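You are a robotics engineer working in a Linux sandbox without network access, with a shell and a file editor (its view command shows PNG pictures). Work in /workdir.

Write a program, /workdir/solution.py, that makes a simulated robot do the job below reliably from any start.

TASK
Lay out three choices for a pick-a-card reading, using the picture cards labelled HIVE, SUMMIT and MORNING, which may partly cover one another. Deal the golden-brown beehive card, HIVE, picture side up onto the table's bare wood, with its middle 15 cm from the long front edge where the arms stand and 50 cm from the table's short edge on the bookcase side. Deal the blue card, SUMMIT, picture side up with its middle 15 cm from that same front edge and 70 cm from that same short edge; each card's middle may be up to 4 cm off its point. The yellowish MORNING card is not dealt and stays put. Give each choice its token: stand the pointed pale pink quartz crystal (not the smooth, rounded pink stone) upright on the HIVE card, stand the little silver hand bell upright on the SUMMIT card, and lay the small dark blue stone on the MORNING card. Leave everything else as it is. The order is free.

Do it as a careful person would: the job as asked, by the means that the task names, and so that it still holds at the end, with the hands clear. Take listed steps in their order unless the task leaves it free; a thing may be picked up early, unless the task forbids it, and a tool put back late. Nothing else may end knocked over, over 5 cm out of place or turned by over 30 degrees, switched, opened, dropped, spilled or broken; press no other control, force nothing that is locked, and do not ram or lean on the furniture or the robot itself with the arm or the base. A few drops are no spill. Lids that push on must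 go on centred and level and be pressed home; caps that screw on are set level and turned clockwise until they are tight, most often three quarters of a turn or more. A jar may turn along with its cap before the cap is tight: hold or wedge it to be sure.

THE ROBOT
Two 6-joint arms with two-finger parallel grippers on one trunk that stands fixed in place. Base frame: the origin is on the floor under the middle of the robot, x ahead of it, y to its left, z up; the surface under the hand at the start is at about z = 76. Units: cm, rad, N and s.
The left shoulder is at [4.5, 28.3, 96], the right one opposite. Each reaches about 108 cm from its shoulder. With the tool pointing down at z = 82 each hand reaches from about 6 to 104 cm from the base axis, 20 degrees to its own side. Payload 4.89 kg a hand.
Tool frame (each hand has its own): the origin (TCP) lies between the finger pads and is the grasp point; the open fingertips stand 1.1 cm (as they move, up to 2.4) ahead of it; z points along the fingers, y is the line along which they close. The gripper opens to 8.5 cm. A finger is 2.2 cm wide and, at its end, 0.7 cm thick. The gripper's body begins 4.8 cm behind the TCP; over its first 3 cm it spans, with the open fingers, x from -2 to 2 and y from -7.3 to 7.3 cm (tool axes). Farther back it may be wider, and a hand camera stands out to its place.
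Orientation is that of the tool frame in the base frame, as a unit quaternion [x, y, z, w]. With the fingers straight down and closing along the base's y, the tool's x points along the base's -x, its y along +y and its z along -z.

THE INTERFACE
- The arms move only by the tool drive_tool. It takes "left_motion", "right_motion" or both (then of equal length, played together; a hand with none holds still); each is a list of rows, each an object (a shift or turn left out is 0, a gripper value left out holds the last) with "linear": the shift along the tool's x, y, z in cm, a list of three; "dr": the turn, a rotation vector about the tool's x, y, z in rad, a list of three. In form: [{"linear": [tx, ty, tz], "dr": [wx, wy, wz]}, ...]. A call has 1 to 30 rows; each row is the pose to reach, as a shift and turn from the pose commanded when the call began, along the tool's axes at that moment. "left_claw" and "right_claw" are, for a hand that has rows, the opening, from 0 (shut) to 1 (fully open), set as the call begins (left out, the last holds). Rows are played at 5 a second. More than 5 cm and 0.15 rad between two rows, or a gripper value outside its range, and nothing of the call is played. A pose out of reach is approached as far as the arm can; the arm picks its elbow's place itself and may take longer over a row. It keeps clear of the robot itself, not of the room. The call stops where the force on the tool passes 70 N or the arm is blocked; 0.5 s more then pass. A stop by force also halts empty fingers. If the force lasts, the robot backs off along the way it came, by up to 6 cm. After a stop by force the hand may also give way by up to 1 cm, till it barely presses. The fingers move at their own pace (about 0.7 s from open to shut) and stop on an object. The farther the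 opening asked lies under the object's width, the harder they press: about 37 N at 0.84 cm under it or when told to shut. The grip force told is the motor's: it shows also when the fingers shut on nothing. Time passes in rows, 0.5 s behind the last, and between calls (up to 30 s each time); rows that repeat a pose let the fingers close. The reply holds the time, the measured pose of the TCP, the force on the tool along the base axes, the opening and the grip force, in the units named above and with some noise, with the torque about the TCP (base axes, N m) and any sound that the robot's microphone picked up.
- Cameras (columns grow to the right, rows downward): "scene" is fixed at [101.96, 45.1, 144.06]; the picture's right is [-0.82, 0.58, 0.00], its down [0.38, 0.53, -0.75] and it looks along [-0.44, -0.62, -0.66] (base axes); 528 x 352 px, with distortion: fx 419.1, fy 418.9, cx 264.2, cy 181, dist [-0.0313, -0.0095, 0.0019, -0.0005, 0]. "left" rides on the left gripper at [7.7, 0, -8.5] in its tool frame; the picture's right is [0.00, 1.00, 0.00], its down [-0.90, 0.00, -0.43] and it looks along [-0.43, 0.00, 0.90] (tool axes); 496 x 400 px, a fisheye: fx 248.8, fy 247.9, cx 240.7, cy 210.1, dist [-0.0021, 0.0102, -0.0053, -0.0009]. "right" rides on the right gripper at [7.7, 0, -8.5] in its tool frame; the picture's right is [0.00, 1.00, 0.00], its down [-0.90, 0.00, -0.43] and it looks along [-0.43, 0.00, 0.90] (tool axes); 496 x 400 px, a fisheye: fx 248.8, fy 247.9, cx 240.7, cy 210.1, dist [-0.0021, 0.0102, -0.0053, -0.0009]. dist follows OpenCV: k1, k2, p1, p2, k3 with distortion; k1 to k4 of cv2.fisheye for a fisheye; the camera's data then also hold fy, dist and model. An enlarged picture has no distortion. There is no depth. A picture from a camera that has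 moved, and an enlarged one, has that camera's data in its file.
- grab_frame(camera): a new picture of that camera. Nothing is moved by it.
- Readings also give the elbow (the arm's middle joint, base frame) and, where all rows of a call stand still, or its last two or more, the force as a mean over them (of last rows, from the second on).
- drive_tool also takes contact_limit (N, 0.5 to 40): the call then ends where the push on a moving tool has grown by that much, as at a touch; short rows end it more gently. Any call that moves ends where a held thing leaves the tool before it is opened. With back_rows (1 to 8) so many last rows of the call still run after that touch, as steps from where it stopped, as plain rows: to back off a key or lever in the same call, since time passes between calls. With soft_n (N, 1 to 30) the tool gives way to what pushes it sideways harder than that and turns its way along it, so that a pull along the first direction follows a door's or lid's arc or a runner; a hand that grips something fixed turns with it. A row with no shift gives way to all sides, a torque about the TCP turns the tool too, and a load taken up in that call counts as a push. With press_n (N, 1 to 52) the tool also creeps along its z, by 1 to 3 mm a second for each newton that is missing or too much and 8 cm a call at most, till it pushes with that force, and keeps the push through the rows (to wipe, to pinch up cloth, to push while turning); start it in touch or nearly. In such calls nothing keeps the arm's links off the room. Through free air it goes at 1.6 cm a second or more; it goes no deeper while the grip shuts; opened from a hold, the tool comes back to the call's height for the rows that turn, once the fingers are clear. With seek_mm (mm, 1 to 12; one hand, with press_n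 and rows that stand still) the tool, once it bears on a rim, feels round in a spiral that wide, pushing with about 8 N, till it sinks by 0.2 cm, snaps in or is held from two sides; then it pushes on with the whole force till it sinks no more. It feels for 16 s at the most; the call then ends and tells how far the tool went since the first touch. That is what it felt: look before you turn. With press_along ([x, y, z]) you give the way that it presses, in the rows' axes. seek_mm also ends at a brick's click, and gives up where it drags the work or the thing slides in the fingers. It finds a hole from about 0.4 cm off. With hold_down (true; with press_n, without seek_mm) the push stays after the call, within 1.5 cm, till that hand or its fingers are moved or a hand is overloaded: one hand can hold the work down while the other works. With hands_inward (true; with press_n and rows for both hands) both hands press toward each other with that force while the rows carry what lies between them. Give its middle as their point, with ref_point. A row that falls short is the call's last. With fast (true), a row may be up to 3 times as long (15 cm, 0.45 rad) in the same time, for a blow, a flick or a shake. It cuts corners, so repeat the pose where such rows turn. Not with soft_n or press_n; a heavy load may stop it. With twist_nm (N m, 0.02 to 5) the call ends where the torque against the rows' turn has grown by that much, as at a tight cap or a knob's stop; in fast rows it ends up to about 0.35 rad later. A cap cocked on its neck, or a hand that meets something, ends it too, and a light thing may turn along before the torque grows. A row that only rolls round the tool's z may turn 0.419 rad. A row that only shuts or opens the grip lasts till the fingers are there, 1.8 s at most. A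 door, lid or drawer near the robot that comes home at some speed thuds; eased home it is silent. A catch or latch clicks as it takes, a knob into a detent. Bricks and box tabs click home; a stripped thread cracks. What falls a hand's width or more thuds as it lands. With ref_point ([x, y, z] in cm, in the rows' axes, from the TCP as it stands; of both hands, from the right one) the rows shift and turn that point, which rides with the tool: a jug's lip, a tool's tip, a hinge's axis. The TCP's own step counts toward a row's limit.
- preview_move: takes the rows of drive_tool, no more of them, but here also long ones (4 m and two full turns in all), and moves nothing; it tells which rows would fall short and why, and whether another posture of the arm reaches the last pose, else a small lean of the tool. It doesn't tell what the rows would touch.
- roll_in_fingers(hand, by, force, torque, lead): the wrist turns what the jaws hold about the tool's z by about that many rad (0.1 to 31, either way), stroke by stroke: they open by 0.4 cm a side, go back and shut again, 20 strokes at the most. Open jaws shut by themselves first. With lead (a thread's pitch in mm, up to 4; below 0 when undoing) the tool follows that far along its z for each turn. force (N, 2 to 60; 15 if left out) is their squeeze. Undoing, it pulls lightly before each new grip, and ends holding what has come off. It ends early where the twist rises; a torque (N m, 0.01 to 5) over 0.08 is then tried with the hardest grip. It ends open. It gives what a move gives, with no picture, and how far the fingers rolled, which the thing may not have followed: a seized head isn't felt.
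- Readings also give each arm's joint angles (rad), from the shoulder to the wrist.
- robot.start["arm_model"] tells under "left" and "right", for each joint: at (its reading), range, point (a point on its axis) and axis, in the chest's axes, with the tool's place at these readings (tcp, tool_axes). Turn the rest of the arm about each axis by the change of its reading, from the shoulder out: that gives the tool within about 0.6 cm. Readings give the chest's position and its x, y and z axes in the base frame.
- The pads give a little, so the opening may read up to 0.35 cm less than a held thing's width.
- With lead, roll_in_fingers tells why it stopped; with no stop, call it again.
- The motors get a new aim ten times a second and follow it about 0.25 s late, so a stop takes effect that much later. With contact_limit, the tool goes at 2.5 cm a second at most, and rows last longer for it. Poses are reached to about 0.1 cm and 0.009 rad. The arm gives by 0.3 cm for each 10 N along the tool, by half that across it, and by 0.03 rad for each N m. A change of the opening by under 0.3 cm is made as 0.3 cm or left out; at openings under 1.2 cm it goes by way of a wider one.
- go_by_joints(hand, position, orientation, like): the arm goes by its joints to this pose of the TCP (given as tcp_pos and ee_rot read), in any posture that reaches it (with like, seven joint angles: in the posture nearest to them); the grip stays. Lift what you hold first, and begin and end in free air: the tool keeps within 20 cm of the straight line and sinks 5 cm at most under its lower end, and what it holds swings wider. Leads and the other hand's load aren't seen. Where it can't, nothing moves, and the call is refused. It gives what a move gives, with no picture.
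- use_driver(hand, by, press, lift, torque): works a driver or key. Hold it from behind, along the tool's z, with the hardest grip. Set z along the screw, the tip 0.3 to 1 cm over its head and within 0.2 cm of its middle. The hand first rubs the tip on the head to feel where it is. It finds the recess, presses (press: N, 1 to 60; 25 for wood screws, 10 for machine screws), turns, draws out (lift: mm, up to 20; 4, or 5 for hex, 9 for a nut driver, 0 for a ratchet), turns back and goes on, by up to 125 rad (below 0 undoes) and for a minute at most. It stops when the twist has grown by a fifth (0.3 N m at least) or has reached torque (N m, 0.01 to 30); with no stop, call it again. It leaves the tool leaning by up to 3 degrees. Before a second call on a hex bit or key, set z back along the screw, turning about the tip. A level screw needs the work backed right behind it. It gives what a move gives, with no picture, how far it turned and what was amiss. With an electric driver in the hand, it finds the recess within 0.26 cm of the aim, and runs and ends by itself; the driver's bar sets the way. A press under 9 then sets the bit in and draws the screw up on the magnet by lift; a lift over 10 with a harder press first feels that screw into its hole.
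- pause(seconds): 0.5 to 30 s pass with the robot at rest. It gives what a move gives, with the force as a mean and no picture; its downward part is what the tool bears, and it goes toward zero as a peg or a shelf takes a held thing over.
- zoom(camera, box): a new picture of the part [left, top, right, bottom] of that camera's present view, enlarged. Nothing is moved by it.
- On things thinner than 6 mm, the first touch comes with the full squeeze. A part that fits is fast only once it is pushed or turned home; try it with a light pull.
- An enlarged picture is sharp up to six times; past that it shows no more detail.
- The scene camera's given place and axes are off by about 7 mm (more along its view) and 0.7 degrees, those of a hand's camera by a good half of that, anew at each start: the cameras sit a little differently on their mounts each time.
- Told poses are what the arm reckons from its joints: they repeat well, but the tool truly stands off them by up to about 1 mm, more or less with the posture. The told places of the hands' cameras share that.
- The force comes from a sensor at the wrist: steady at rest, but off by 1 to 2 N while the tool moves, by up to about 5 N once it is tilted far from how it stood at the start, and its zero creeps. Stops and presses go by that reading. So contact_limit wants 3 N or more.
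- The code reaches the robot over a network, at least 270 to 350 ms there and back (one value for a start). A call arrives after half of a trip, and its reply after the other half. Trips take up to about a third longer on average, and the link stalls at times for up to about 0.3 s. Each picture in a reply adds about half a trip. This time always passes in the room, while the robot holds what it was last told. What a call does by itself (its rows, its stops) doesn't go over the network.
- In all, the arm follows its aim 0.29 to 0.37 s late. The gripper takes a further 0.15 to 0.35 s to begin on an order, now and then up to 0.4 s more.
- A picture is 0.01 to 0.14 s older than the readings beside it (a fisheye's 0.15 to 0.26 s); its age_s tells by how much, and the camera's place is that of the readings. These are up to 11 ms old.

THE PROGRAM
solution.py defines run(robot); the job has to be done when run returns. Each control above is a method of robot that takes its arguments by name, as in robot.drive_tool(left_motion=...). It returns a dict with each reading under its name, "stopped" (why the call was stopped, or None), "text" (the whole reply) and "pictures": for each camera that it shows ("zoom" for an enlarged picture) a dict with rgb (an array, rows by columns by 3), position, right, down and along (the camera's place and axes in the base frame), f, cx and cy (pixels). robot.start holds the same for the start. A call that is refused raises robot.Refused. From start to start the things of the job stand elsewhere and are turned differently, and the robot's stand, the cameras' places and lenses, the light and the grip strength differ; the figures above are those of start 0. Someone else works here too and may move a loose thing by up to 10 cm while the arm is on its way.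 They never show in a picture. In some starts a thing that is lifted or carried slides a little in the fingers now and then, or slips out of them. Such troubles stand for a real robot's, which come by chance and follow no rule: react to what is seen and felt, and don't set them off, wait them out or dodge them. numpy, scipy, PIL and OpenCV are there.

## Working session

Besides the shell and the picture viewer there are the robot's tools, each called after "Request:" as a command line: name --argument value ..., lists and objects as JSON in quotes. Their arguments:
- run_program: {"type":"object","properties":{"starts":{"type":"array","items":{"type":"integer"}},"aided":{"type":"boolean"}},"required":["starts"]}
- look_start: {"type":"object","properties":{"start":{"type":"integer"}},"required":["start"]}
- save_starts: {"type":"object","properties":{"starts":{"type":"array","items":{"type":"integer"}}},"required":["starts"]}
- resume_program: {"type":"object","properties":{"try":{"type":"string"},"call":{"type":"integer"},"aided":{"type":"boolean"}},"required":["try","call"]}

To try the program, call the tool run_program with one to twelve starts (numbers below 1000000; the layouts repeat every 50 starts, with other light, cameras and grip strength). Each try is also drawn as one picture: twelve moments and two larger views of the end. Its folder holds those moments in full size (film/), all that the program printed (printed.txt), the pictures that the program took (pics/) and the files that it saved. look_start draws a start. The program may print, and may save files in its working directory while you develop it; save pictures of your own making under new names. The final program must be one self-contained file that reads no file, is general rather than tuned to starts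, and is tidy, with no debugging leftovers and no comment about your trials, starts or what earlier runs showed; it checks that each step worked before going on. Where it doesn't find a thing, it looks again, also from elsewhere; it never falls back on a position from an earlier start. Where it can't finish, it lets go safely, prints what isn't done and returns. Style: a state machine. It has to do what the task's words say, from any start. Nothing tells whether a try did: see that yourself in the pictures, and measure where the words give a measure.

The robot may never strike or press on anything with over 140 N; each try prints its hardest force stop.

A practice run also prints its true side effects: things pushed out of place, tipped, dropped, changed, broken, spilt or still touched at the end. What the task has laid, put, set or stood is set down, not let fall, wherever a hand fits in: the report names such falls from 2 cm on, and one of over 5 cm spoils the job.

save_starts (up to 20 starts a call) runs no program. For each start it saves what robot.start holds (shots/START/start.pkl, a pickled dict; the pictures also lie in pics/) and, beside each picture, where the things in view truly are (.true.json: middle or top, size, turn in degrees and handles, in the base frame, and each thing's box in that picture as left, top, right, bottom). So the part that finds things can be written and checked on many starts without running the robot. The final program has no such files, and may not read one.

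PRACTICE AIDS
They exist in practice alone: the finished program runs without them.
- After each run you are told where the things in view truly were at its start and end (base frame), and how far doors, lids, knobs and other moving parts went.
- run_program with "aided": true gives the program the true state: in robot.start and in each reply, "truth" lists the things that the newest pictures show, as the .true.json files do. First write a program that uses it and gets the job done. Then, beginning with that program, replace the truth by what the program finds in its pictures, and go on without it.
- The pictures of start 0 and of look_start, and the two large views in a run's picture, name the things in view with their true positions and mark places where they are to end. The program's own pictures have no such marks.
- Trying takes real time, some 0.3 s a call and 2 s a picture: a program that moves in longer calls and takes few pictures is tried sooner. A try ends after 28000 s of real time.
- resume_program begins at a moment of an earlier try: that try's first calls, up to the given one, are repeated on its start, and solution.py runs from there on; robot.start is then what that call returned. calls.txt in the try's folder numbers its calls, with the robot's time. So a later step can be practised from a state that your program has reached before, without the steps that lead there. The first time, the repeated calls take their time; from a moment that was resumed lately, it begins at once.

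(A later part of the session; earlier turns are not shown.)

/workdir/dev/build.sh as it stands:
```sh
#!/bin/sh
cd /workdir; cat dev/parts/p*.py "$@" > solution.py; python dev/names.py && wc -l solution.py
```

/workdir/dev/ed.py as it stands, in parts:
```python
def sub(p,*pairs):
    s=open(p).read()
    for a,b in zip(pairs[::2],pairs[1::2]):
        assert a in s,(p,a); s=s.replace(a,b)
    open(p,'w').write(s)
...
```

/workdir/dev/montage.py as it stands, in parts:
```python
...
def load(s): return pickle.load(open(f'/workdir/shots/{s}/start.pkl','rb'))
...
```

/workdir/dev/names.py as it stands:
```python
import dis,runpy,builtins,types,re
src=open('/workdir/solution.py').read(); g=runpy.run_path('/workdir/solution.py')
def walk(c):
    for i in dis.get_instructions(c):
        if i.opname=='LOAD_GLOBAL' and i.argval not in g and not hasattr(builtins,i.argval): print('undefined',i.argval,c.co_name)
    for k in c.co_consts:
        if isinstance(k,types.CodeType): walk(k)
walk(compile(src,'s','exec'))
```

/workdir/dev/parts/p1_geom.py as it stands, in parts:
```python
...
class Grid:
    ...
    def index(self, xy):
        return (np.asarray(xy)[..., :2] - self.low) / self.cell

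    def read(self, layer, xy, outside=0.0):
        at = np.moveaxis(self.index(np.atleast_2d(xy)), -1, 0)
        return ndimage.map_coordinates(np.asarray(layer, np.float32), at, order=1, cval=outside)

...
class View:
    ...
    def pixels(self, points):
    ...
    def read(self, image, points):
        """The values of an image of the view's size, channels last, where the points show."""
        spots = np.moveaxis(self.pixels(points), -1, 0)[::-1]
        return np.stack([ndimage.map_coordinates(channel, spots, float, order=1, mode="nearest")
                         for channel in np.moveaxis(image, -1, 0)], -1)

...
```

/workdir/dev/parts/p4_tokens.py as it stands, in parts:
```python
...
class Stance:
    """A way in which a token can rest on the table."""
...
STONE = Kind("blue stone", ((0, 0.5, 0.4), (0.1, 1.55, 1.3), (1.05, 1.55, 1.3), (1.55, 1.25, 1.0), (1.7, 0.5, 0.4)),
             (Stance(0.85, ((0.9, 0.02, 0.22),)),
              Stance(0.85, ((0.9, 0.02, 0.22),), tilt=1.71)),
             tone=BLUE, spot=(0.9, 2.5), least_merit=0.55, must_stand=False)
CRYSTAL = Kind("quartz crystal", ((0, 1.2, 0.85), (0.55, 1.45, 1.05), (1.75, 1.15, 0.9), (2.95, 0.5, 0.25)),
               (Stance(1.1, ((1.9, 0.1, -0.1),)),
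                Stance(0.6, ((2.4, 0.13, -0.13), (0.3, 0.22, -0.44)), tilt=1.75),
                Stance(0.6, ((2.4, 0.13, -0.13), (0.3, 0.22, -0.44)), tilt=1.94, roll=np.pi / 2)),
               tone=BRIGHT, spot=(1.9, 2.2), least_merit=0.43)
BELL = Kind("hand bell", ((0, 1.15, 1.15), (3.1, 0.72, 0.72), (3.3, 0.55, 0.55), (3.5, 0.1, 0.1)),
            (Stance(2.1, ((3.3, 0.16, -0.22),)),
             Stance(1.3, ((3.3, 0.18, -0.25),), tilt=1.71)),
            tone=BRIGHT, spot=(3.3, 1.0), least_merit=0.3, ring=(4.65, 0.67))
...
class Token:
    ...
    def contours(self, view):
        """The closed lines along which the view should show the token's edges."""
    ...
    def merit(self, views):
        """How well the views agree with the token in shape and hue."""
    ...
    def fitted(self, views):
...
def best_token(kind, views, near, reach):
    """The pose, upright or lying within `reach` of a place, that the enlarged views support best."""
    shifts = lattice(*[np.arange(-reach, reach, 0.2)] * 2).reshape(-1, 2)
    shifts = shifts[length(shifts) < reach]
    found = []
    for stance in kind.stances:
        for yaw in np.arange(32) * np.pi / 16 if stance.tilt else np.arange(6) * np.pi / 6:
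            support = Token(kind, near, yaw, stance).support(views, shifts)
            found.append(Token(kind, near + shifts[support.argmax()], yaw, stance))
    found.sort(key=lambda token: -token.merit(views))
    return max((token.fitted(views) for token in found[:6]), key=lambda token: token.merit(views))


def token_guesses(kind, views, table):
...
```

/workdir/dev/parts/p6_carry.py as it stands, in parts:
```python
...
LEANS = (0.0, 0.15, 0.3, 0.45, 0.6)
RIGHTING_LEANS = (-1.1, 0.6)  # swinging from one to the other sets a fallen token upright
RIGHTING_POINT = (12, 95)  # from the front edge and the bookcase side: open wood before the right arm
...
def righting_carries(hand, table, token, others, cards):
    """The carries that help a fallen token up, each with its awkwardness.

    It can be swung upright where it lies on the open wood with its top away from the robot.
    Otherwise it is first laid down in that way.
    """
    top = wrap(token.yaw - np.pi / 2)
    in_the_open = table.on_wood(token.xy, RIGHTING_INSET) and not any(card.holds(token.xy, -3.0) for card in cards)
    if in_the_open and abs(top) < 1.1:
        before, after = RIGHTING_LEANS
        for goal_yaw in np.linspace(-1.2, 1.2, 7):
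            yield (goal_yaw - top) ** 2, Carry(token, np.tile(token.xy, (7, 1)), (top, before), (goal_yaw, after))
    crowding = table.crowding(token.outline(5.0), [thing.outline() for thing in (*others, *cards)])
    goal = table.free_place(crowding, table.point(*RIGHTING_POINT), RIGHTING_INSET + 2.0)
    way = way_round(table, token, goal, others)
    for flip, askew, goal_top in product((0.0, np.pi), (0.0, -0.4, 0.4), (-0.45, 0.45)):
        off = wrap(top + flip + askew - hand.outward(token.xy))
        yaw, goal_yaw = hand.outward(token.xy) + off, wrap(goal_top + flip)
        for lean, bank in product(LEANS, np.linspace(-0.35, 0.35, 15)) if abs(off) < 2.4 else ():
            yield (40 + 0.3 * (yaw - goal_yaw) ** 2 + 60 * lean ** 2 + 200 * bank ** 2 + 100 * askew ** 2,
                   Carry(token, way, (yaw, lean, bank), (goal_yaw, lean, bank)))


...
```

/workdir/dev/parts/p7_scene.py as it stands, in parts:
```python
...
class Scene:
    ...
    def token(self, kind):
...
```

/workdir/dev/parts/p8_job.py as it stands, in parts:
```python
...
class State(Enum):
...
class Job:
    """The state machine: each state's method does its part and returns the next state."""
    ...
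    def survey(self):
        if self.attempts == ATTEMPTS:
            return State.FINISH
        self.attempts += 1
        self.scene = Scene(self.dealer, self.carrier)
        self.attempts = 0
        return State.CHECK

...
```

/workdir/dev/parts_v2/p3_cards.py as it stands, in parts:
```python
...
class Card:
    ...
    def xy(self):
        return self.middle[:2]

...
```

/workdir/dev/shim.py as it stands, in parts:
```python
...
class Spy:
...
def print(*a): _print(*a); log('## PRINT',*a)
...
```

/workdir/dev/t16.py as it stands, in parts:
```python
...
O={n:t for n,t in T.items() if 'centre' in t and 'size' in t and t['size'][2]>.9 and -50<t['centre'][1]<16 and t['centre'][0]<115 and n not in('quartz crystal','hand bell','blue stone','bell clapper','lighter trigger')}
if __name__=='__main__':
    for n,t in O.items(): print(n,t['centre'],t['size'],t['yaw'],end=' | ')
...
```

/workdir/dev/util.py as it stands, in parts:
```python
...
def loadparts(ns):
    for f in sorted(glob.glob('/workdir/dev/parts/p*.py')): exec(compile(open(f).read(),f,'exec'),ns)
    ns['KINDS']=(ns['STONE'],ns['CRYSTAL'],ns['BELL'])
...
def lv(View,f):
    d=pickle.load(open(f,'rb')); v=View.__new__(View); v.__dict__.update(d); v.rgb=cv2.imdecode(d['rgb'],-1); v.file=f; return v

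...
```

View /workdir/dev/o.png

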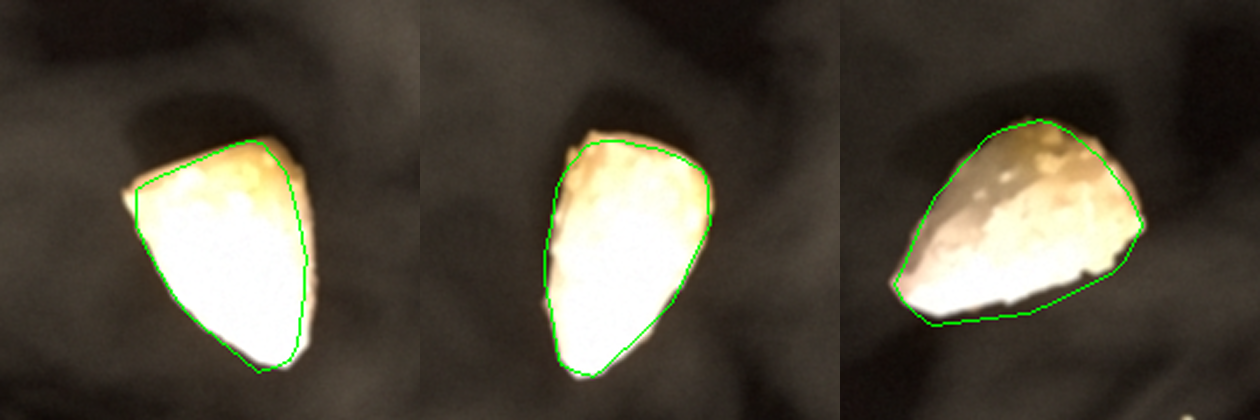

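```bash
cd /workdir; cat dev/ed.py; cp -r dev/parts dev/parts_v3
python - <<'E'
import re
p='/workdir/dev/parts/p4_tokens.py'; s=open(p).read()
s=s.replace("""               (Stance(1.1, ((1.9, 0.1, -0.1),)),
""","""               (Stance(1.1, ((1.9, 0.1, -0.1),)),
                Stance(1.1, ((1.9, 0.1, -0.1),), tilt=0.92, roll=np.pi / 2),
""")
s=s.replace('"""The pose, upright or lying within `reach` of a place, that the enlarged views support best."""','"""The pose, in any stance within `reach` of a place, that the enlarged views support best."""')
open(p,'w').write(s)
p='/workdir/dev/parts/p6_carry.py'; s=open(p).read()
s=s.replace("""RIGHTING_LEANS = (-1.1, 0.6)  # swinging from one to the other sets a fallen token upright""","""RIGHTING_LEANS = np.array([-1.1, 0.6])  # swinging from one to the other sets a lying token upright""")
s=s.replace("""        before, after = RIGHTING_LEANS
""","""        before, after = RIGHTING_LEANS * min(1.0, token.stance.tilt / np.ptp(RIGHTING_LEANS))
""")
open(p,'w').write(s)
E
for t in 17 18 20 21; do echo "== t$t"; head -c 900 dev/t$t.py; done; nproc
```

```text
def sub(p,*pairs):
    s=open(p).read()
    for a,b in zip(pairs[::2],pairs[1::2]):
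        assert a in s,(p,a); s=s.replace(a,b)
    open(p,'w').write(s)
def cut(p,a,b,new=''):
    s=open(p).read(); i=s.index(a); j=s.index(b,i); open(p,'w').write(s[:i]+new+s[j:]); return s[i:j]
== t17
from t16 import *
import t16,time
from multiprocessing import Pool
class R: start=pickle.load(open('/workdir/shots/0/start.pkl','rb'))
H=Hand(R,'right'); B0=H.base.copy(); table.forget((87.3,-26.3)+3*ROUND)
CY=np.array([(105.4,-28.5,3.35,7),(104,-43,4.7,4.8),(104.8,-19.4,5,3),(104.8,-19.4,3.2,26),(106,-3,11.5,4.5),(89.9,-2.9,2,1.2)]+[(85.6,y,2,1.8) for y in(-32,-35,-38,-41)])
rng=np.random.default_rng(0); cases=[]
while len(cases)<80:
    xy=rng.uniform((85,-42),(101,-8)); free=(length(CY[:,:2]-xy)-CY[:,2])
    if free.min()>3.5 and free[:5].min()<7.5: cases.append((xy,rng.uniform(0,3.14),rng.choice([-5,0,5],2)))
def one(a):
    (xy,yaw,off),w=a; t16.WEIGHT=w; H.base=B0-np.append(off,0); t=Token(CRYSTAL,xy,yaw,CRYSTAL.stances[0]); t0=time.time()
    try: c=easiest(upright_carries(H,table,t,[],table.point(15,50)),H,table,[],[])
    except Trouble: return 9,0,0
    M,r=middles(TOOL_BALLS,c== t18
# plan all three carries for the 30 shown layouts from truth
from t16 import *
import json
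table.forget((87.3,-26.3)+2.4*ROUND); table.forget((88.1,-15.4)+2.4*ROUND); table.forget((41.6,-22.6)+2.4*ROUND)
o=[]
for s in range(30):
    T={}
    for f in glob.glob(f'/workdir/shots/{s}/pics/*.true.json'):
        d=json.load(open(f)); d=d if isinstance(d,list) else d.get('things',d.get('truth'))
        for t in d: T[t['name']]=t
    class R: start=pickle.load(open(f'/workdir/shots/{s}/start.pkl','rb'))
    off=np.round((np.array(T['hive card']['centre'][:2])-(84.6,8.1))/5)*5; H=Hand(R,'right'); H.base=H.base-np.append(off,0)
    tk={k:Token(k,T[k.name]['centre'][:2]-off,np.radians(T[k.name]['yaw']),k.stances[0]) for k in KINDS}; r=[]
    for k,g in ((STONE,np.array([87,5.1])),(BELL,np.array([50.5,0])),(CRYSTAL,np.array([50.5,20]))):
        oth=[t for t in tk.values() if t.kind is not k]; c=== t20
from util import *
exec(open('/workdir/solution.py').read())
F=sorted(glob.glob('/workdir/runs/024_start10/*lure.pkl'))[1:]; ims=[]
for i in range(0,len(F),3):
    V=[lv(View,f) for f in F[i:i+3]]; near=np.array(pickle.load(open(F[i],'rb'))['args'][0][:2])
    print(F[i][-18:],near,[(k.name,round(float(best_token(k,V,near,4.0).merit(V)),2),k.least_merit) for k in (STONE,CRYSTAL,BELL)])
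    ims.append(np.vstack([cv2.resize(v.rgb,(220,220)) for v in V]))
cv2.imwrite('/workdir/dev/out/lures.png',np.hstack(ims)[...,::-1])
== t21
from util import *
from multiprocessing import Pool
import re,ast
exec(open('/workdir/solution.py').read().replace('return grid.xy[peaks][np.argsort(-spots[peaks])]','return grid.xy[peaks][np.argsort(-spots[peaks])],np.sort(spots[peaks])[::-1]'))
def one(d):
    try:
        V,m=overviews(View,d); V=V[:12]; T=Table(V); L=open(d+'/log.txt').read()
    except Exception as e: return d,repr(e)
    off=T.corner-(35.25,69.75); o=[d[-11:]]
    for k,lure in ((STONE,(72.5,41)),(CRYSTAL,(73,54.9)),(BELL,(73,54.9))):
        w=k.name.split()[1]
        P=[(ast.literal_eval(a),float(b)) for a,b in re.findall(r'## tok %s (\[.*?\]).* m ([-\d.]+)'%w,L)]
        P=[p for p,mm in P if mm>k.least_merit]
        if not P: continue
        xy,s=token_guesses(k,V,T); ok=(length(xy-(6,-42))<106)&(xy[:,0]>28); xy,s=xy[ok],s[ok]
        f=lambda p:next(((i,round(float(s[i]),2)) for i in range(len(xy)) if lengt2
```

```bash
cd /workdir/dev; cat > t25.py <<'E'
from util import *
from multiprocessing import Pool
import dataclasses
loadparts(globals())
cv2.setNumThreads(1)
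OLD=dataclasses.replace(CRYSTAL,stances=tuple(s for s in CRYSTAL.stances if not 0<s.tilt<1.2))
S=[]
for d in sorted(glob.glob('/workdir/runs/01[1-9]_*')+glob.glob('/workdir/runs/02*')):
    fs=sorted(glob.glob(d+'/v*re_crystal.pkl')+glob.glob(d+'/v*e_lure.pkl')); i=0; k=0
    while i+2<len(fs):
        try: A=[pickle.load(open(f,'rb'))['args'] for f in fs[i:i+3]]
        except Exception: i+=1; continue
        if all(np.allclose(a[0],A[0][0]) and a[1]==A[0][1] for a in A):
            if A[0][1]==7.5 and k<45: S.append((fs[i:i+3],np.array(A[0][0][:2]))); k+=1
            i+=3
        else: i+=1
def one(a):
    fs,near=a; V=[lv(View,f) for f in fs]
    o=best_token(OLD,V,near,4.0); n=best_token(CRYSTAL,V,near,4.0)
    l=best_token(dataclasses.replace(CRYSTAL,stances=CRYSTAL.stances[1:2]),V,near,4.0)
    return fs[0][14:-15],(o.stance.tilt,round(o.merit(V),2)),(n.stance.tilt,round(n.merit(V),2)),round(l.merit(V),2),n.xy.round(1)
if __name__=='__main__':
    print(len(S))
    R=Pool(2).map(one,S,1); pickle.dump(R,open('out/t25.pkl','wb'))
    for r in R:
        if (r[1][1]>.43)!=(r[2][1]>.43) or (r[2][1]>.43 and r[1][0]!=r[2][0]): print('CHG',r)
    for tilt in (0,1.75,1.94):
        m=np.array([(r[1][1],r[3]) for r in R if r[1][0]==tilt and r[1][1]>.43])
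        if len(m): print(tilt,len(m),'margin over leaning',np.sort(m[:,0]-m[:,1])[:8].round(2))
    print('neg',sorted([(r[2][1],r[2][0],r[1][1],r[4].tolist()) for r in R if r[1][1]<=.43])[::-1][:16])
E
time OMP_NUM_THREADS=1 python t25.py 2>&1 | sed 's/np.float64//g'
```

```text
Still running in the background as job /tmp/bash_jobs.1000/6a8dac730508 (pid 6465).
```

```bash
cd /workdir; cat > dev/e11.py <<'E'

def run(robot):
    for c in ('left','right'): robot.start['pictures'][c]=robot.grab_frame(camera=c)['pictures'][c]
    job=Job(Spy(robot))
    job.survey(); sc=job.scene
    for k,xy in ((BELL,(45.3,4.8)),(STONE,(82.1,10)),(CRYSTAL,(72.4,-14.4))):
        sc.tokens[k]=Token(k,np.array(xy),0,k.stances[0]); sc.expected[k.name]=np.array(xy)
    job.survey=lambda: State.CHECK
    job.run()
E
dev/build.sh dev/shim.py dev/e11.py; cat /tmp/bash_jobs.1000/6a8dac730508/stdout
```

```text
1382 solution.py
```

Request:
resume_program --try "027_start604" --call 187 --aided true

```text
start 604: the program ran to its end; ended at 1049 s after 194 calls; force stops 0; side effects: none; picture: runs/028_start604/film.png
truly, at the start (base frame, cm): hive card middle [79.6, 13.1, 76.8], its own corners [[71.4, 15.7, 77.1], [74.2, 6.5, 76.3], [87.8, 10.5, 76.4], [85.0, 19.8, 77.1]], 100% lying open; bare table edge top [43.5, 5.0, 76.0], turned -90.0 degrees; summit card middle [80.9, 12.3, 76.6], its own corners [[74.9, 18.5, 77.2], [77.3, 4.5, 76.1], [86.9, 6.2, 76.1], [84.4, 20.1, 77.1]], 100% lying open; quartz crystal middle [72.4, -14.4, 77.5], turned 6.0 degrees; hand bell middle [65.3, -15.5, 78.8], turned -95.0 degrees; blue stone middle [45.0, -34.8, 76.8], turned 34.0 degrees; morning card middle [82.0, 10.1, 76.1], its own corners [[74.1, 13.6, 76.0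], [75.9, 4.0, 76.1], [89.8, 6.6, 76.0], [88.1, 16.1, 76.0]], 100% lying open; trust card middle [67.0, -37.6, 76.9], its own corners [[59.8, -32.9, 76.8], [60.0, -42.6, 76.8], [74.2, -42.3, 76.9], [74.0, -32.6, 76.9]], 100% lying open; moss card middle [67.0, -37.5, 76.8], its own corners [[59.8, -32.8, 76.8], [60.0, -42.5, 76.8], [74.2, -42.2, 76.8], [74.0, -32.5, 76.8]], 100% lying open; breeze card middle [67.0, -37.5, 76.8], its own corners [[59.7, -32.9, 76.7], [60.0, -42.6, 76.7], [74.2, -42.2, 76.7], [73.9, -32.5, 76.7]], 100% lying open; orchard card middle [67.0, -37.5, 76.7], its own corners [[59.8, -32.8, 76.7], [60.0, -42.5, 76.7], [74.2, -42.2, 76.7], [74.0, -32.5, 76.7]], 100% lying open; nest card middle [67.0, -37.5, 76.5], its own corners [[59.8, -32.8, 76.5], [60.0, -42.5, 76.5], [74.2, -42.2, 76.5], [74.0, -32.5, 76.5]], 100% lying open; ember card middle [66.9, -37.5, 76.5], its own corners [[59.7, -32.8, 76.4], [59.9, -42.4, 76.4], [74.1, -42.2, 76.5], [73.9, -32.5, 76.4]], 100% lying open; frost card middle [67.0, -37.5, 76.3], its own corners [[59.8, -32.7, 76.2], [60.0, -42.4, 76.2], [74.2, -42.2, 76.2], [74.0, -32.5, 76.2]], 100% lying open; harvest card middle [67.0, -37.5, 76.1], its own corners [[59.8, -32.8, 76.1], [60.0, -42.5, 76.1], [74.2, -42.2, 76.1], [74.0, -32.5, 76.1]], 100% lying open; purple stone middle [67.5, 46.0, 77.0], turned 145.0 degrees
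truly, at the end (base frame, cm): hive card middle [45.7, 24.6, 76.0], its own corners [[39.3, 30.2, 76.0], [38.1, 20.6, 76.0], [52.2, 18.9, 76.0], [53.4, 28.5, 76.0]], 100% lying open; bare table edge top [43.5, 5.0, 76.0], turned -90.0 degrees; summit card middle [45.3, 4.8, 76.0], its own corners [[39.0, 10.6, 76.0], [42.2, -3.2, 76.0], [51.6, -1.1, 76.0], [48.4, 12.8, 76.0]], 100% lying open; quartz crystal middle [45.1, 24.7, 77.6], turned 72.0 degrees; hand bell middle [45.3, 4.8, 78.8], turned -68.0 degrees; blue stone middle [82.1, 10.0, 76.9], turned 23.0 degrees; morning card middle [82.0, 10.1, 76.0], its own corners [[74.1, 13.6, 76.0], [75.9, 4.0, 76.1], [89.9, 6.6, 76.0], [88.1, 16.1, 76.0]], 100% lying open; pink stone middle [68.0, 59.9, 77.0], turned -74.0 degrees; renewal card middle [66.9, 59.9, 76.2], its own corners [[60.2, 65.3, 76.1], [59.5, 55.6, 76.1], [73.6, 54.5, 76.1], [74.4, 64.2, 76.1]], 100% lying open; bloom card middle [67.0, 59.9, 76.1], its own corners [[60.3, 65.3, 76.1], [59.6, 55.7, 76.1], [73.7, 54.5, 76.1], [74.5, 64.2, 76.1]], 100% lying open; marbled listen card middle [67.5, -51.5, 76.1], its own corners [[59.9, -47.4, 76.0], [60.9, -57.1, 76.0], [75.1, -55.6, 76.0], [74.0, -45.9, 76.0]], 100% lying open; purple stone middle [67.5, 46.0, 77.0], turned 145.0 degrees; shelter card middle [66.4, 46.1, 76.2], its own corners [[59.0, 50.5, 76.1], [59.6, 40.8, 76.1], [73.8, 41.7, 76.1], [73.2, 51.4, 76.1]], 100% lying open; rain card middle [66.5, 45.9, 76.1], its own corners [[59.1, 50.3, 76.1], [59.7, 40.6, 76.1], [73.9, 41.6, 76.1], [73.2, 51.3, 76.1]], 100% lying open; trust card middle [67.0, -37.6, 76.9], its own corners [[59.8, -32.9, 76.8], [60.0, -42.6, 76.8], [74.2, -42.3, 76.9], [74.0, -32.6, 76.9]], 100% lying open; moss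 card middle [67.0, -37.5, 76.8], its own corners [[59.8, -32.8, 76.8], [60.0, -42.5, 76.8], [74.2, -42.2, 76.8], [74.0, -32.5, 76.8]], 100% lying open
truly, parts that move: lighter trigger slides from 0 (shut) to 9 (open) mm: -0 at the start, -0 to -0 on the way, -0 at the end
The reading is laid out.
```

```bash
cd /workdir; cat /tmp/bash_jobs.1000/6a8dac730508/stdout; grep "##" runs/028_start604/log.txt | grep -v "card\|stone\|bell\|HIVE\|SUMMIT\|MORN" | cut -c1-150
```

```text
381
CHG ('014_start7/v0228', (1.94, (0.46)), (0.0, (0.44)), (0.41), array([57.1, 11.2]))
CHG ('016_start7/v0257', (1.75, (0.75)), (0.92, (0.08)), (0.08), array([62.7,  5.7]))
CHG ('027_start604/v0189', (0.0, (0.26)), (0.92, (0.79)), (0.79), array([ 74.3, -14.6]))
CHG ('027_start604/v0201', (0.0, (0.26)), (0.92, (0.81)), (0.81), array([ 74.3, -14.6]))
CHG ('027_start604/v0213', (0.0, (0.24)), (0.92, (0.79)), (0.79), array([ 74.3, -14.6]))
CHG ('027_start604/v0219', (0.0, (0.26)), (0.92, (0.82)), (0.82), array([ 74.3, -14.6]))
CHG ('027_start604/v0293', (0.0, (0.25)), (0.92, (0.81)), (0.81), array([ 74.3, -14.6]))
CHG ('027_start604/v0347', (0.0, (0.24)), (0.92, (0.8)), (0.8), array([ 74.3, -14.6]))
CHG ('027_start604/v0612', (0.0, (0.26)), (0.92, (0.84)), (0.84), array([ 74.3, -14.6]))
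CHG ('027_start604/v0624', (0.0, (0.27)), (0.92, (0.8)), (0.8), array([ 74.3, -14.6]))
CHG ('027_start604/v0636', (0.0, (0.26)), (0.92, (0.82)), (0.82), array([ 74.3, -14.6]))
CHG ('027_start604/v0642', (0.0, (0.25)), (0.92, (0.79)), (0.79), array([ 74.3, -14.6]))
CHG ('027_start604/v0716', (0.0, (0.25)), (0.92, (0.82)), (0.82), array([ 74.3, -14.6]))
0 186 margin over leaning [0.06 0.07 0.08 0.09 0.13 0.14 0.15 0.16]
1.75 58 margin over leaning [0.11 0.24 0.32 0.34 0.36 0.36 0.36 0.37]
1.94 5 margin over leaning [0.05 0.23 0.25 0.26 0.31]
neg [((0.84), 0.92, (0.26), [74.3, -14.6]), ((0.82), 0.92, (0.26), [74.3, -14.6]), ((0.82), 0.92, (0.26), [74.3, -14.6]), ((0.82), 0.92, (0.25), [74.3, -14.6]), ((0.81), 0.92, (0.26), [74.3, -14.6]), ((0.81), 0.92, (0.25), [74.3, -14.6]), ((0.8), 0.92, (0.27), [74.3, -14.6]), ((0.8), 0.92, (0.24), [74.3, -14.6]), ((0.79), 0.92, (0.26), [74.3, -14.6]), ((0.79), 0.92, (0.25), [74.3, -14.6]), ((0.79), 0.92, (0.24), [74.3, -14.6]), ((0.39), 0.92, (0.07), [86.6, -34.1]), ((0.39), 0.0, (0.39), [89.9, -40.0]), ((0.37), 0.0, (0.37), [89.2, -3.4]), ((0.37), 0.0, (0.37), [84.0, 1.6]), ((0.36), 0.92, (0.33), [89.6, -38.2])]
## table [30.25, 74.75] [1.0, 0.0] 27.5 139.75
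## tok crystal [74.3, -14.6] yaw 1.57 LYINGN r 4.0 s 0.97 m 0.83
## true quartz crystal [74.6, -14.5, 77.9] 21.0 46 err 0.30
## route [74.3, -14.6] [58.3, -17.4] [42.2, -20.2]
## carry [-0.01, 0.0, 0.0] [-0.45, 0.0, 0.0] [0.0, 0.0, 1.8] near 0.0
## hovertok crystal d 0.07 m 0.96
## grip 1.99 3.43
## touch True 3.41 gap 1.99
## tok crystal [42.3, -22.3] yaw 1.47 LYING r 4.0 s 0.80 m 0.72
## true quartz crystal [43.3, -22.5, 76.8] 75.0 101 err 0.98
## route [42.3, -22.3] [42.3, -21.3] [42.2, -20.2]
## carry [-0.1, -1.1] [-0.4, 0.6] [-0.4, 0.0, 1.96] near 0.0
## hovertok crystal d 0.17 m 0.73
## grip 2.69 2.39
## touch True 2.6 gap 2.6
## tok crystal [42.8, -22.3] yaw 1.26 up r 4.0 s 0.73 m 0.67
## true quartz crystal [42.8, -22.4, 77.5] 85.0 0 err 0.08
## route [42.8, -22.3] [33.5, 5.7] [45.2, 24.8]
## carry [0.94, 0.3] [1.04, 0.3] [0.2, 0.0, 1.8] near 0.0
## hovertok crystal d 0.16 m 0.60
## grip 1.99 2.91
## touch True 2.92 gap 1.99
## tok crystal [45.1, 24.7] yaw 1.07 up r 4.0 s 0.76 m 0.75
## true quartz crystal [45.1, 24.7, 77.6] 72.0 0 err 0.02
## tok crystal [45.1, 24.7] yaw 1.08 up r 4.0 s 0.78 m 0.76
## true quartz crystal [45.1, 24.7, 77.6] 72.0 0 err 0.04
## PRINT The reading is laid out.
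```

```bash
cd /workdir/dev; python - <<'E'
from ed import *
sub('parts/p4_tokens.py',
"""    found = []
    for stance in kind.stances:
        for yaw in np.arange(32) * np.pi / 16 if stance.tilt else np.arange(6) * np.pi / 6:
            support = Token(kind, near, yaw, stance).support(views, shifts)
            found.append(Token(kind, near + shifts[support.argmax()], yaw, stance))
    found.sort(key=lambda token: -token.merit(views))
    return max((token.fitted(views) for token in found[:6]), key=lambda token: token.merit(views))
""","""    found = []
    for stance in kind.stances:
        guesses = []
        for yaw in np.arange(32) * np.pi / 16 if stance.tilt else np.arange(6) * np.pi / 6:
            support = Token(kind, near, yaw, stance).support(views, shifts)
            guesses.append(Token(kind, near + shifts[support.argmax()], yaw, stance))
        found += [guess.fitted(views) for guess in sorted(guesses, key=lambda guess: -guess.merit(views))[:3]]
    return max(found, key=lambda token: token.merit(views))
""","tilt=0.92","tilt=0.9")
E
python - <<'E'
s=open('/workdir/dev/t25.py').read()
a=s.index('def one(a)'); 
s=s[:a]+'''
P={r[0]:r for r in pickle.load(open('out/t25.pkl','rb'))}
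def one(a):
    fs,near=a; k=fs[0][14:-15]
    if k not in P: return None
    V=[lv(View,f) for f in fs]; n=best_token(CRYSTAL,V,near,4.0)
    return k,P[k][1],(n.stance.tilt,round(n.merit(V),2)),n.xy.round(1)
if __name__=='__main__':
    R=[r for r in Pool(2).map(one,S,1) if r]; print(len(R))
    for r in R:
        if (r[1][1]>.43)!=(r[2][1]>.43) or (r[2][1]>.43 and r[1][0]!=r[2][0]): print('CHG',r)
    print('neg',sorted([(r[2][1],r[2][0],r[1][1],r[3].tolist()) for r in R if r[2][1]<=.6 and r[1][1]<=.43])[::-1][:8])
    print('pos',sorted([(r[2][1],r[2][0],r[0],r[3].tolist()) for r in R if r[1][1]>.43])[:10])
'''
open('/workdir/dev/t26.py','w').write(s)
E
time OMP_NUM_THREADS=1 python t26.py 2>&1 | sed 's/np.float64//g'
```

```text
381
CHG ('018_start13/v0248', (0.0, (0.11)), (1.75, (0.71)), array([105.3, -27.9]))
CHG ('027_start604/v0189', (0.0, (0.26)), (0.9, (0.79)), array([ 74.3, -14.6]))
CHG ('027_start604/v0201', (0.0, (0.26)), (0.9, (0.81)), array([ 74.3, -14.6]))
CHG ('027_start604/v0213', (0.0, (0.24)), (0.9, (0.79)), array([ 74.3, -14.6]))
CHG ('027_start604/v0219', (0.0, (0.26)), (0.9, (0.82)), array([ 74.3, -14.6]))
CHG ('027_start604/v0293', (0.0, (0.25)), (0.9, (0.8)), array([ 74.3, -14.6]))
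CHG ('027_start604/v0347', (0.0, (0.24)), (0.9, (0.8)), array([ 74.3, -14.6]))
CHG ('027_start604/v0612', (0.0, (0.26)), (0.9, (0.83)), array([ 74.3, -14.6]))
CHG ('027_start604/v0624', (0.0, (0.27)), (0.9, (0.8)), array([ 74.3, -14.6]))
CHG ('027_start604/v0636', (0.0, (0.26)), (0.9, (0.82)), array([ 74.3, -14.6]))
CHG ('027_start604/v0642', (0.0, (0.25)), (0.9, (0.79)), array([ 74.3, -14.6]))
CHG ('027_start604/v0716', (0.0, (0.25)), (0.9, (0.82)), array([ 74.3, -14.6]))
neg [((0.39), 0.0, (0.39), [89.9, -40.0]), ((0.38), 0.9, (0.07), [86.6, -34.1]), ((0.37), 0.0, (0.37), [89.2, -3.4]), ((0.37), 0.0, (0.37), [84.0, 1.6]), ((0.36), 0.9, (0.33), [89.6, -38.2]), ((0.36), 0.9, (-0.26), [81.5, -29.1]), ((0.36), 0.0, (0.25), [86.6, 19.6]), ((0.35), 0.9, (0.33), [84.6, -40.0])]
pos [((0.44), 1.75, '016_start2/v0357', [85.6, -15.7]), ((0.47), 1.94, '014_start7/v0228', [56.7, 11.6]), ((0.47), 1.94, '016_start7/v0397', [47.5, -25.1]), ((0.54), 1.75, '015_start10/v0206', [45.4, 25.9]), ((0.55), 0.0, '014_start75/v0222', [55.1, 19.9]), ((0.55), 0.0, '014_start75/v0234', [55.2, 20.0]), ((0.57), 1.75, '025_start73/v0192', [60.1, 0.6]), ((0.58), 1.75, '016_start7/v0339', [47.3, -25.0]), ((0.58), 1.94, '016_start7/v0368', [45.0, -25.5]), ((0.59), 0.0, '016_start2/v0597', [55.4, 19.6])]
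real	7m51.869s
user	15m30.245s
sys	0m2.588s
```

```bash
cd /workdir; grep -n "##\|stopped" runs/027_start808/log.txt | grep -B6 -A14 "met something" | cut -c1-200
```

```text
146:## touch True 3.93 gap 1.8
154:## tok bell [50.3, -0.2] yaw -0.53 up r 4.0 s 0.80 m 0.75
155:## route [90.5, -34.6] [65.8, -12.0] [50.2, 19.6]
156:## carry [-1.41, 0.3] [0.95, 0.3] [0.2, 0.0, 1.8] near 0.0
159:## hovertok crystal d 0.13 m 0.99
160:  183 r 521.6 [90.46, -34.18, 79.69] F [-0.5, -0.1, 0.0] gap 4.68 0.0 stopped in row 15 (right hand): the force on the tool changed by as much as was asked; the commanded pose now 
161:## PRINT PICK_TOKEN: the fingers met something on their way to the quartz crystal
167:## tok crystal [90.5, -34.6] yaw 1.23 up r 4.0 s 0.97 m 0.87
168:## route [90.5, -34.6] [65.8, -12.0] [50.2, 19.6]
169:## carry [1.74, 0.15] [0.95, 0.15] [0.0, 0.0, 1.8] near 0.0
171:## hovertok crystal d 0.14 m 0.92
172:  194 r 552.0 [90.57, -34.82, 79.11] F [-0.1, 0.2, 1.6] gap 4.72 0.5 stopped in row 17 (right hand): the force on the tool changed by as much as was asked; the commanded pose now 
174:## grip 1.84 3.13
179:  200 r 578.9 [49.99, 19.43, 79.2] F [-0.3, 0.2, 1.2] gap 1.84 25.8 stopped in row 26 (right hand): the force on the tool changed by as much as was asked; the commanded pose now 
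180:## touch True 3.2 gap 1.84
188:## tok crystal [50.2, 19.7] yaw 0.67 up r 4.0 s 0.76 m 0.69
192:## tok stone [87.2, 5.0] yaw 0.8 up r 4.0 s 0.91 m 0.90
196:## tok crystal [50.2, 19.7] yaw 0.65 up r 4.0 s 0.76 m 0.68
200:## tok bell [50.3, -0.2] yaw -0.56 up r 4.0 s 0.79 m 0.75
206:## card HIVE [50.2, 19.6, 76.1] 17 0.81
211:## card SUMMIT [50.3, -0.2, 76.0] -76 0.88
```

```bash
cd /workdir; grep -n "##" runs/018_start13/log.txt | grep -i "crystal\|PRINT" | tail -14 | cut -c1-140
cat > dev/t24.py <<'E'
import sys; sys.path.insert(0,'/workdir/dev')
import util,pickle; util.loadparts(globals())
F=[f'/workdir/runs/018_start13/v{n:04d}_re_crystal.pkl' for n in (248,250,252)]
V=[util.lv(View,f) for f in F]; near=pickle.load(open(F[0],'rb'))['args'][0][:2]; print(near)
t=best_token(CRYSTAL,V,near,4.0)
ims=[]
for v in V:
    im=v.rgb.copy()
    for l in t.contours(v): cv2.polylines(im,[np.rint(v.pixels(l)).astype(np.int32)],True,(0,255,0),1)
    ims.append(cv2.resize(im,(420,420),interpolation=cv2.INTER_AREA))
cv2.imwrite('/workdir/dev/o.png',np.hstack(ims)[...,::-1])
E
python dev/t24.py
```

```text
497:## tok crystal [90.0, -38.4] yaw 1.57 up r 11.0 s 0.35 m 0.17
501:## tok crystal [89.8, -39.9] yaw 1.68 up r 11.0 s 0.40 m 0.37
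505:## tok crystal [89.8, -39.9] yaw 1.38 up r 4.0 s 0.37 m 0.33
506:## PRINT CHECK the quartz crystal was not found
508:## PRINT FAIL 0 0.9
520:## PRINT
521:## PRINT DROP bell [104.3, -33.7] 0 @549
550:## PRINT OK 0 0.4
562:## PRINT
563:## PRINT DROP bell [103.5, -36.3] 0 @584
587:## PRINT CARRY_TOKEN the hand bell did not arrive (stopped in row 28 (right hand): the held thing left the tool; the commanded pose is n
609:## PRINT CARRY_TOKEN the hand bell did not arrive (stopped in row 6 (right hand): the held thing left the tool; the commanded pose is no
643:## PRINT OK 0 0.3
645:## PRINT Not done: put the quartz crystal on the HIVE card.
[103.76902255 -32.65950397]
```

View /workdir/dev/o.png

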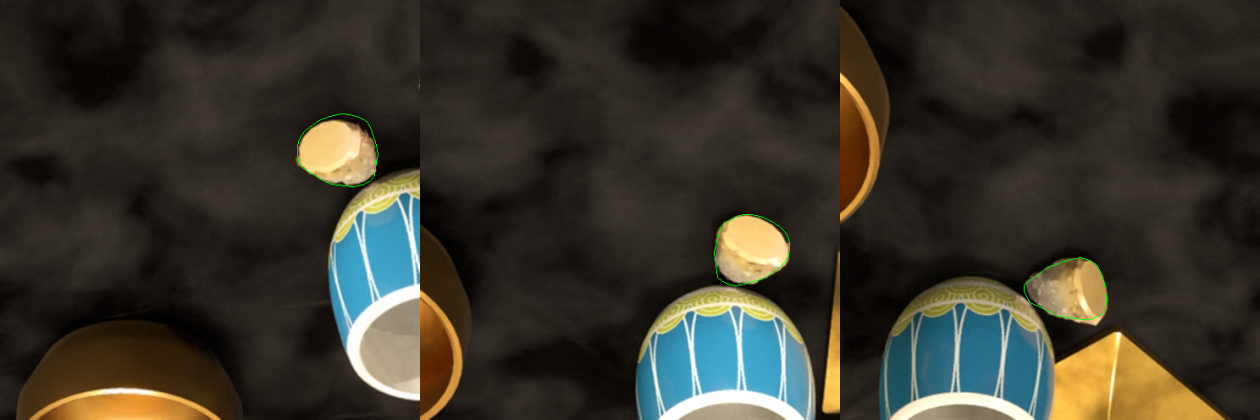

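```bash
cd /workdir; grep -l DROP dev/e*.py; cat $(grep -l DROP dev/e*.py | tail -1); cat dev/parts/p2_table.py dev/parts/p3_cards.py | cut -c1-125
```

```text
dev/e7.py
CYC=(CRYSTAL,BELL)*3
def drive(job,steps):
    job.agenda=list(steps); job.attempts=0; job.round=1; state=State.CHECK if job.scene else State.SURVEY
    while job.agenda:
        try: state=getattr(job,state.name.lower())()
        except Trouble as t:
            log('## PRINT',state.name,t); state=job.recover()
            if isinstance(t,NotFound): job._next_step()
def run(robot):
    robot=Spy(robot); job=Job(robot); rng=np.random.default_rng(int(job.dealer.tcp[0]*100)+SEED); drive(job,STEPS[:3]); HOME=[job.scene.tokens[CRYSTAL].xy]; drive(job,STEPS); sc=job.scene; R=job.carrier
    for kind in CYC:
        step,=[s for s in STEPS if isinstance(s,Give) and s.kind is kind]
        if step in job.undone: continue
        tok=sc.token(kind); oth=[o for o in sc.tokens.values() if o is not tok]; sc.use(R)
        n=0
        while 1:
            a,b=([15,100],[51,65]) if kind is STONE else ([rng.uniform(35,58),rng.uniform(80,100)],[15,70 if kind is BELL else 50])
            goal=HOME[0]+rng.normal(0,.7,2)+(-1,0)*np.array(n); n+=1
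            if min(length(goal-o.xy) for o in oth)>8: break
        c=easiest(upright_carries(R,sc.table,tok,oth,goal),R,sc.table,oth,[]); p,A=c.pick_pose; R.travel(p+7*UP,A,gap=4.7); R.move((p,A),step=.7); R.set_gap(0); R.move(*c.poses,step=2)
        for l in range(200):
            q=c.pose(goal,tok.height+3,c.put[0],c.put[1]+rng.uniform(-.1,.2),rng.choice([-.45,.45]))
            if R.reaches(*q): break
        R.move(q); R.set_gap(6); R.rise(8); sc.doubt(kind.name,goal+rng.normal(0,2,2)); robot.grab_frame(camera='right'); t=K[kind.name]
        log('## PRINT\n## PRINT DROP',kind.name.split()[1],t['centre'][:2],t['tilt'],'@%d'%robot.n); drive(job,[step]); t=K[kind.name]
        log('## PRINT',('FAIL' if step in job.undone else 'OK'),t['tilt'],'%.1f'%length(np.subtract(t['centre'],K[step.card.lower()+' card']['centre'])[:2]))
    job.finish()
SEED=0


# ---------------------------------------------------------------- the table

def merged(layers, rank=0.5):
    """Cell by cell, the median (or another rank) of the (values, seen) layers that show the cell."""
    stack = np.sort([np.where(seen.T, values.T, np.nan).T.astype(np.float32) for values, seen in layers], 0)
    chosen = (rank * (np.isfinite(stack).sum(0, keepdims=True) - 1)).astype(int)
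    return np.nan_to_num(np.take_along_axis(stack, chosen, 0)[0])


class Table:
    """The table's edges, and a map of what lies on its wood and its black cloth."""

    def __init__(self, views):
        self.grid = Grid((10, -100), (130, 100), 0.25)
        layers = [view.from_above(self.grid) for view in views]
        self._find_edges(layers)
        self._map_clutter(merged(layers))

    def _steps(self, slopes, direction, region):
        """The mean change of colour across each line that is square to the direction."""
        distance = self.grid.xy[region] @ direction
        line = ((distance - distance.min()) / self.grid.cell + 0.5).astype(int)
        count = np.bincount(line)
        change = [np.bincount(line, slope) / count.max() for slope in (slopes[region] @ direction).T]
        return distance.min() + self.grid.cell * np.arange(len(count)), np.transpose(change)

    def _find_edges(self, layers):
        grid = self.grid
        slopes = merged([(np.stack(np.gradient(cv2.GaussianBlur(tones(image), None, 1.0), axis=(0, 1)), -1),
                          grid.distance_to(~seen) > 1) for image, seen in layers])
        middle = (np.abs(grid.xy[..., 1]) < 50) & (grid.xy[..., 0] > 20)
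        options = []
        for angle in np.arange(-0.3, 0.3, 0.005):
            distance, change = self._steps(slopes, heading(angle), middle)
            darkening = ndimage.uniform_filter1d(-change.sum(1), 8)
            hem = distance[darkening.argmax()]
            edge = length(change) * (distance < hem - 15)
            options.append((edge.max() * darkening.max(), angle, distance[edge.argmax()], hem))
        _, angle, front, hem = max(options)
        self.axes = np.array([heading(angle), heading(angle - np.pi / 2)])
        distance, change = self._steps(slopes, self.axes[1], np.abs(grid.xy @ self.axes[0] - hem) < hem - front)
        change = change.sum(1) * np.sign(distance)
        left, right = (distance[(change * (distance * side > 30)).argmax()] for side in (-1, 1))
        self.corner = np.array([front, left]) @ self.axes  # the front corner on the bookcase side
        self.wood_depth, self.width = hem - front, right - left
        if not (20 < self.wood_depth < 35 and 130 < self.width < 150):
            raise Trouble("the table's edges were not found")

    def _map_clutter(self, image):
        depth, across = np.moveaxis((self.grid.xy - self.corner) @ self.axes.T, -1, 0)
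        self.top = (depth > 0) & (across > 0) & (across < self.width)
        colour = tones(image)
        wood = np.median(colour[self.top & (depth < self.wood_depth)], 0)
        cloth = colour.max(-1) < wood.max() - 0.8
        wooden = (np.ptp(colour - wood, axis=-1) < 0.3) & (depth < self.wood_depth + 1)
        self.clutter = self.grid.without_specks(~(cloth | wooden), 1.5) | ~self.top

    def point(self, from_front, from_side):
        return self.corner + np.array([from_front, from_side]) @ self.axes

    def on_wood(self, xy, inset=0.0):
        return (xy - self.corner) @ self.axes[0] < self.wood_depth - inset

    def forget(self, outline):
        """Take a thing off the map whose place is followed from now on."""
        self.clutter &= ~(self.grid.polygon(outline) & self.top)

    def crowding(self, outline, others):
        """For each place of a thing's middle, how much of other things lies within its outline."""
        taken = 0.2 * self.clutter + sum(self.grid.polygon(other) for other in others)
        shape = Grid((-15, -15), (15.1, 15.1), self.grid.cell).polygon(outline - outline.mean(0))
        overlap = cv2.filter2D(taken.astype(np.float32), -1, shape * np.float32(self.grid.cell ** 2))
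        return cv2.GaussianBlur(overlap, None, 1 / self.grid.cell)

    def free_place(self, crowding, near, inset):
        """The free place on the wood, at least `inset` from the cloth, that is nearest to a point."""
        cost = np.where(self.on_wood(self.grid.xy, inset), 10 * crowding + length(self.grid.xy - near), np.inf)
        return self.grid.xy[np.unravel_index(cost.argmin(), cost.shape)]

    def route(self, crowding, start, goal):
        """A short way in two straight legs that meets the least: the bend and the goal."""
        bends = (start + goal) / 2 + lattice(*[np.arange(-24, 25, 1.5)] * 2).reshape(-1, 1, 2)
        share = np.linspace(0, 1, 40)[:, None]
        cost = 0.01 * length(bends[:, 0] - (start + goal) / 2)
        for end in (start, goal):
            met = self.grid.read(crowding, bends + share * (end - bends), outside=100).mean(1)
            cost += length(end - bends[:, 0]) * (1 + 2 * met)
        return [bends[cost.argmin(), 0], goal]


# ---------------------------------------------------------------- the cards

CARD_SIZE = np.array([14.2, 9.7])
CARD_CORNERS = np.array([[-1, -1], [1, -1], [1, 1], [-1, 1]])
# The cards' faces in patches of about 1 cm, one hex digit each for red, green and blue.
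SKETCHES = {
    "HIVE": """
        976 965 965 965 965 865 975 a75 a75 a74 a74 974 974 864
        a86 c96 865 855 755 774 b84 b84 984 c94 c84 a84 a84 974
        b96 db7 755 855 965 864 a85 b85 b94 c94 c94 c94 a84 864
        b86 ca7 865 855 855 764 da6 eb6 ea6 da5 c94 b94 a84 974
        b96 ca7 a65 865 865 865 b95 fc6 fc7 fc7 eb5 c94 c94 974
        b86 c97 865 965 965 865 c96 fc6 fc7 fc7 da5 c94 b94 964
        b96 db7 965 865 865 865 ca6 eb6 da6 da5 ea5 c94 b84 974
        b96 da7 965 965 865 975 b85 c95 c95 ea5 da4 b84 a84 974
        a86 b96 865 965 865 874 b84 b94 b94 c94 c94 b84 a84 974
        975 975 975 865 865 975 a75 a75 a75 a85 a75 a85 974 865""",
    "SUMMIT": """
        977 a77 b97 b97 c97 c97 c97 c97 c98 c97 c97 c97 a88 a87
        977 a77 da7 da7 eb7 db7 ca7 ca6 ca7 ca7 eb7 eb7 b87 a77
        977 766 766 766 766 766 766 776 776 766 766 766 766 a77
        877 667 677 677 677 677 677 678 677 677 677 677 677 877
        878 778 78a 78a 779 78a 78a 78a 78a 89b 78a 78a 78a 878
        a99 9ab 9ac aac 89a abc 9ac abc abc 9bd ccd 9ad 99c 988
        a99 9ab aac bcd 9ab ede bce cde ede bce abd cce cde 989
        a99 eee ccd ede ccd cce dde dde cce dde ddf cce eef baa
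        988 aac aac aac bbd abd aad aad bbd bbd bbd aad aad a99
        977 988 989 989 a89 989 989 989 a89 a9a a8a 989 989 a77""",
    "MORNING": """
        a85 974 974 974 984 a84 a95 b95 ca6 ca6 ca6 b95 a84 974
        a85 b95 884 884 994 aa4 aa5 cc6 fd8 fe9 fd8 eb6 da5 a84
        b85 b95 884 884 994 aa5 aa4 cb6 fd8 fe9 fd8 eb6 da5 b84
        b86 b85 884 884 994 aa5 aa5 dc8 fd9 fd8 fd8 eb6 da5 b85
        a85 b85 884 884 994 9a4 bb6 eea feb fd9 fd8 eb6 da5 a84
        a85 b95 884 884 994 9a4 bb6 eeb fea fd9 fd8 db5 da5 a84
        a85 b95 874 884 994 9a4 aa4 cc7 ed8 fd8 fd8 eb6 da5 a84
        a85 c96 874 884 994 994 9a4 cb6 ed7 fd8 fd8 eb6 c95 a84
        a85 b85 874 884 894 994 aa5 bb6 fd8 fd8 fd8 da5 da5 a74
        864 974 974 874 974 974 984 984 a95 b95 b95 a84 974 864""",
}
FACES = {name: tones(17 * np.array([[int(digit, 16) for digit in patch] for patch in sketch.split()]))
         .reshape(10, 14, 3) for name, sketch in SKETCHES.items()}


@dataclass
class Card:
    name: str
    middle: np.ndarray
    axes: np.ndarray  # columns: along its long side, along its short side, out of its face

    @property
    def xy(self):
        return self.middle[:2]

    def at(self, on_face):
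        return self.middle + on_face @ self.axes[:, :2].T

    def outline(self, margin=0.0):
        return self.at(CARD_CORNERS * (CARD_SIZE / 2 + margin))[:, :2]

    def holds(self, xy, inset=0.0):
        return np.all(np.abs((xy - self.xy) @ self.axes[:2, :2]) < CARD_SIZE / 2 - inset)

    def mismatch(self, view):
        """Patch by patch, how the tones that the view shows differ from those of the card's face."""
        fine = lattice(*((np.arange(count) + 0.5) / count - 0.5 for count in (50, 70)))[..., ::-1]
        patches = cv2.resize(view.colours(self.at(fine * CARD_SIZE)), (14, 10), interpolation=cv2.INTER_AREA)
        gaps = (tones(patches) - FACES[self.name]).reshape(-1, 3)
        return gaps - np.median(gaps, 0)

    def likeness(self, views):
        """The share of the card's patches that the views bear out."""
        return np.median([np.mean(length(self.mismatch(view) @ HUE_FIRST) < 0.11) for view in views])

    def free_corner(self, views, toward):
        """The corner with the most bare cloth around it; of equals, the one nearest to a place."""
        def cost(corner):
            fan = heading(bearing(corner) + np.linspace(-2.0, 2.0, 21)).T
            around = self.at(corner * CARD_SIZE / 2 + np.vstack([1.5 * fan, 2.5 * fan]))
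            brightness = np.mean([tones(view.colours(around)) for view in views])
            return brightness + 0.05 * length(self.at(corner * CARD_SIZE / 2)[:2] - toward)

        return min(CARD_CORNERS, key=cost)

    def fitted(self, views):
        """The card shifted, turned and tilted till its face matches the views."""
        def changed(change):
            return Card(self.name, self.middle + change[:3], turn(change[3:] / 5) @ self.axes)

        def misfit(change):
            return np.concatenate([0.1 * change] + [changed(change).mismatch(view).ravel() for view in views])

        change = np.zeros(6)
        for tolerance in (0.3, 0.08):
            change = least_squares(misfit, change, loss="cauchy", f_scale=tolerance, max_nfev=30).x
        return changed(change)


def card_guesses(name, views, table):
    """The likeliest places of a card in wide views, the best first."""
    face = (FACES[name] - FACES[name].mean((0, 1))) @ HUE_FIRST
    face = cv2.resize(face.astype(np.float32), tuple(np.rint(2 * CARD_SIZE).astype(int)))
    mosaic = cv2.GaussianBlur(merged([view.from_above(table.grid, 0.3) for view in views]), None, 1.2)
    mosaic = (tones(mosaic) @ HUE_FIRST).astype(np.float32)
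    span = np.arange(-85, 85, 0.5)
    square = lattice(span, span)[..., ::-1]
    found = []
    for yaw in np.arange(0, 2 * np.pi, np.pi / 24):
        axes = turn(yaw * UP)
        xy = table.point(45, table.width / 2) + square @ axes[:2, :2].T
        image = cv2.remap(mosaic, table.grid.index(xy)[..., ::-1].astype(np.float32), None, cv2.INTER_LINEAR,
                          borderMode=cv2.BORDER_REPLICATE)
        spread = (cv2.blur(image ** 2, face.shape[1::-1], anchor=(0, 0))
                  - cv2.blur(image, face.shape[1::-1], anchor=(0, 0)) ** 2).sum(-1)
        match = cv2.matchTemplate(image, face, cv2.TM_CCOEFF)
        match /= np.sqrt(spread[:match.shape[0], :match.shape[1]] + 0.01)
        row, column = np.unravel_index(match.argmax(), match.shape)
        middle = xy[row:row + face.shape[0], column:column + face.shape[1]].mean((0, 1))
        found.append((match.max(), Card(name, over_table(middle, 0.3), axes)))
    guesses = []
    for _, card in sorted(found, key=lambda item: -item[0]):
        if all(length(card.xy - other.xy) > 4 or card.axes[:, 0] @ other.axes[:, 0] < 0.8 for other in guesses):
            guesses.append(card)
    return guesses[:3]
```

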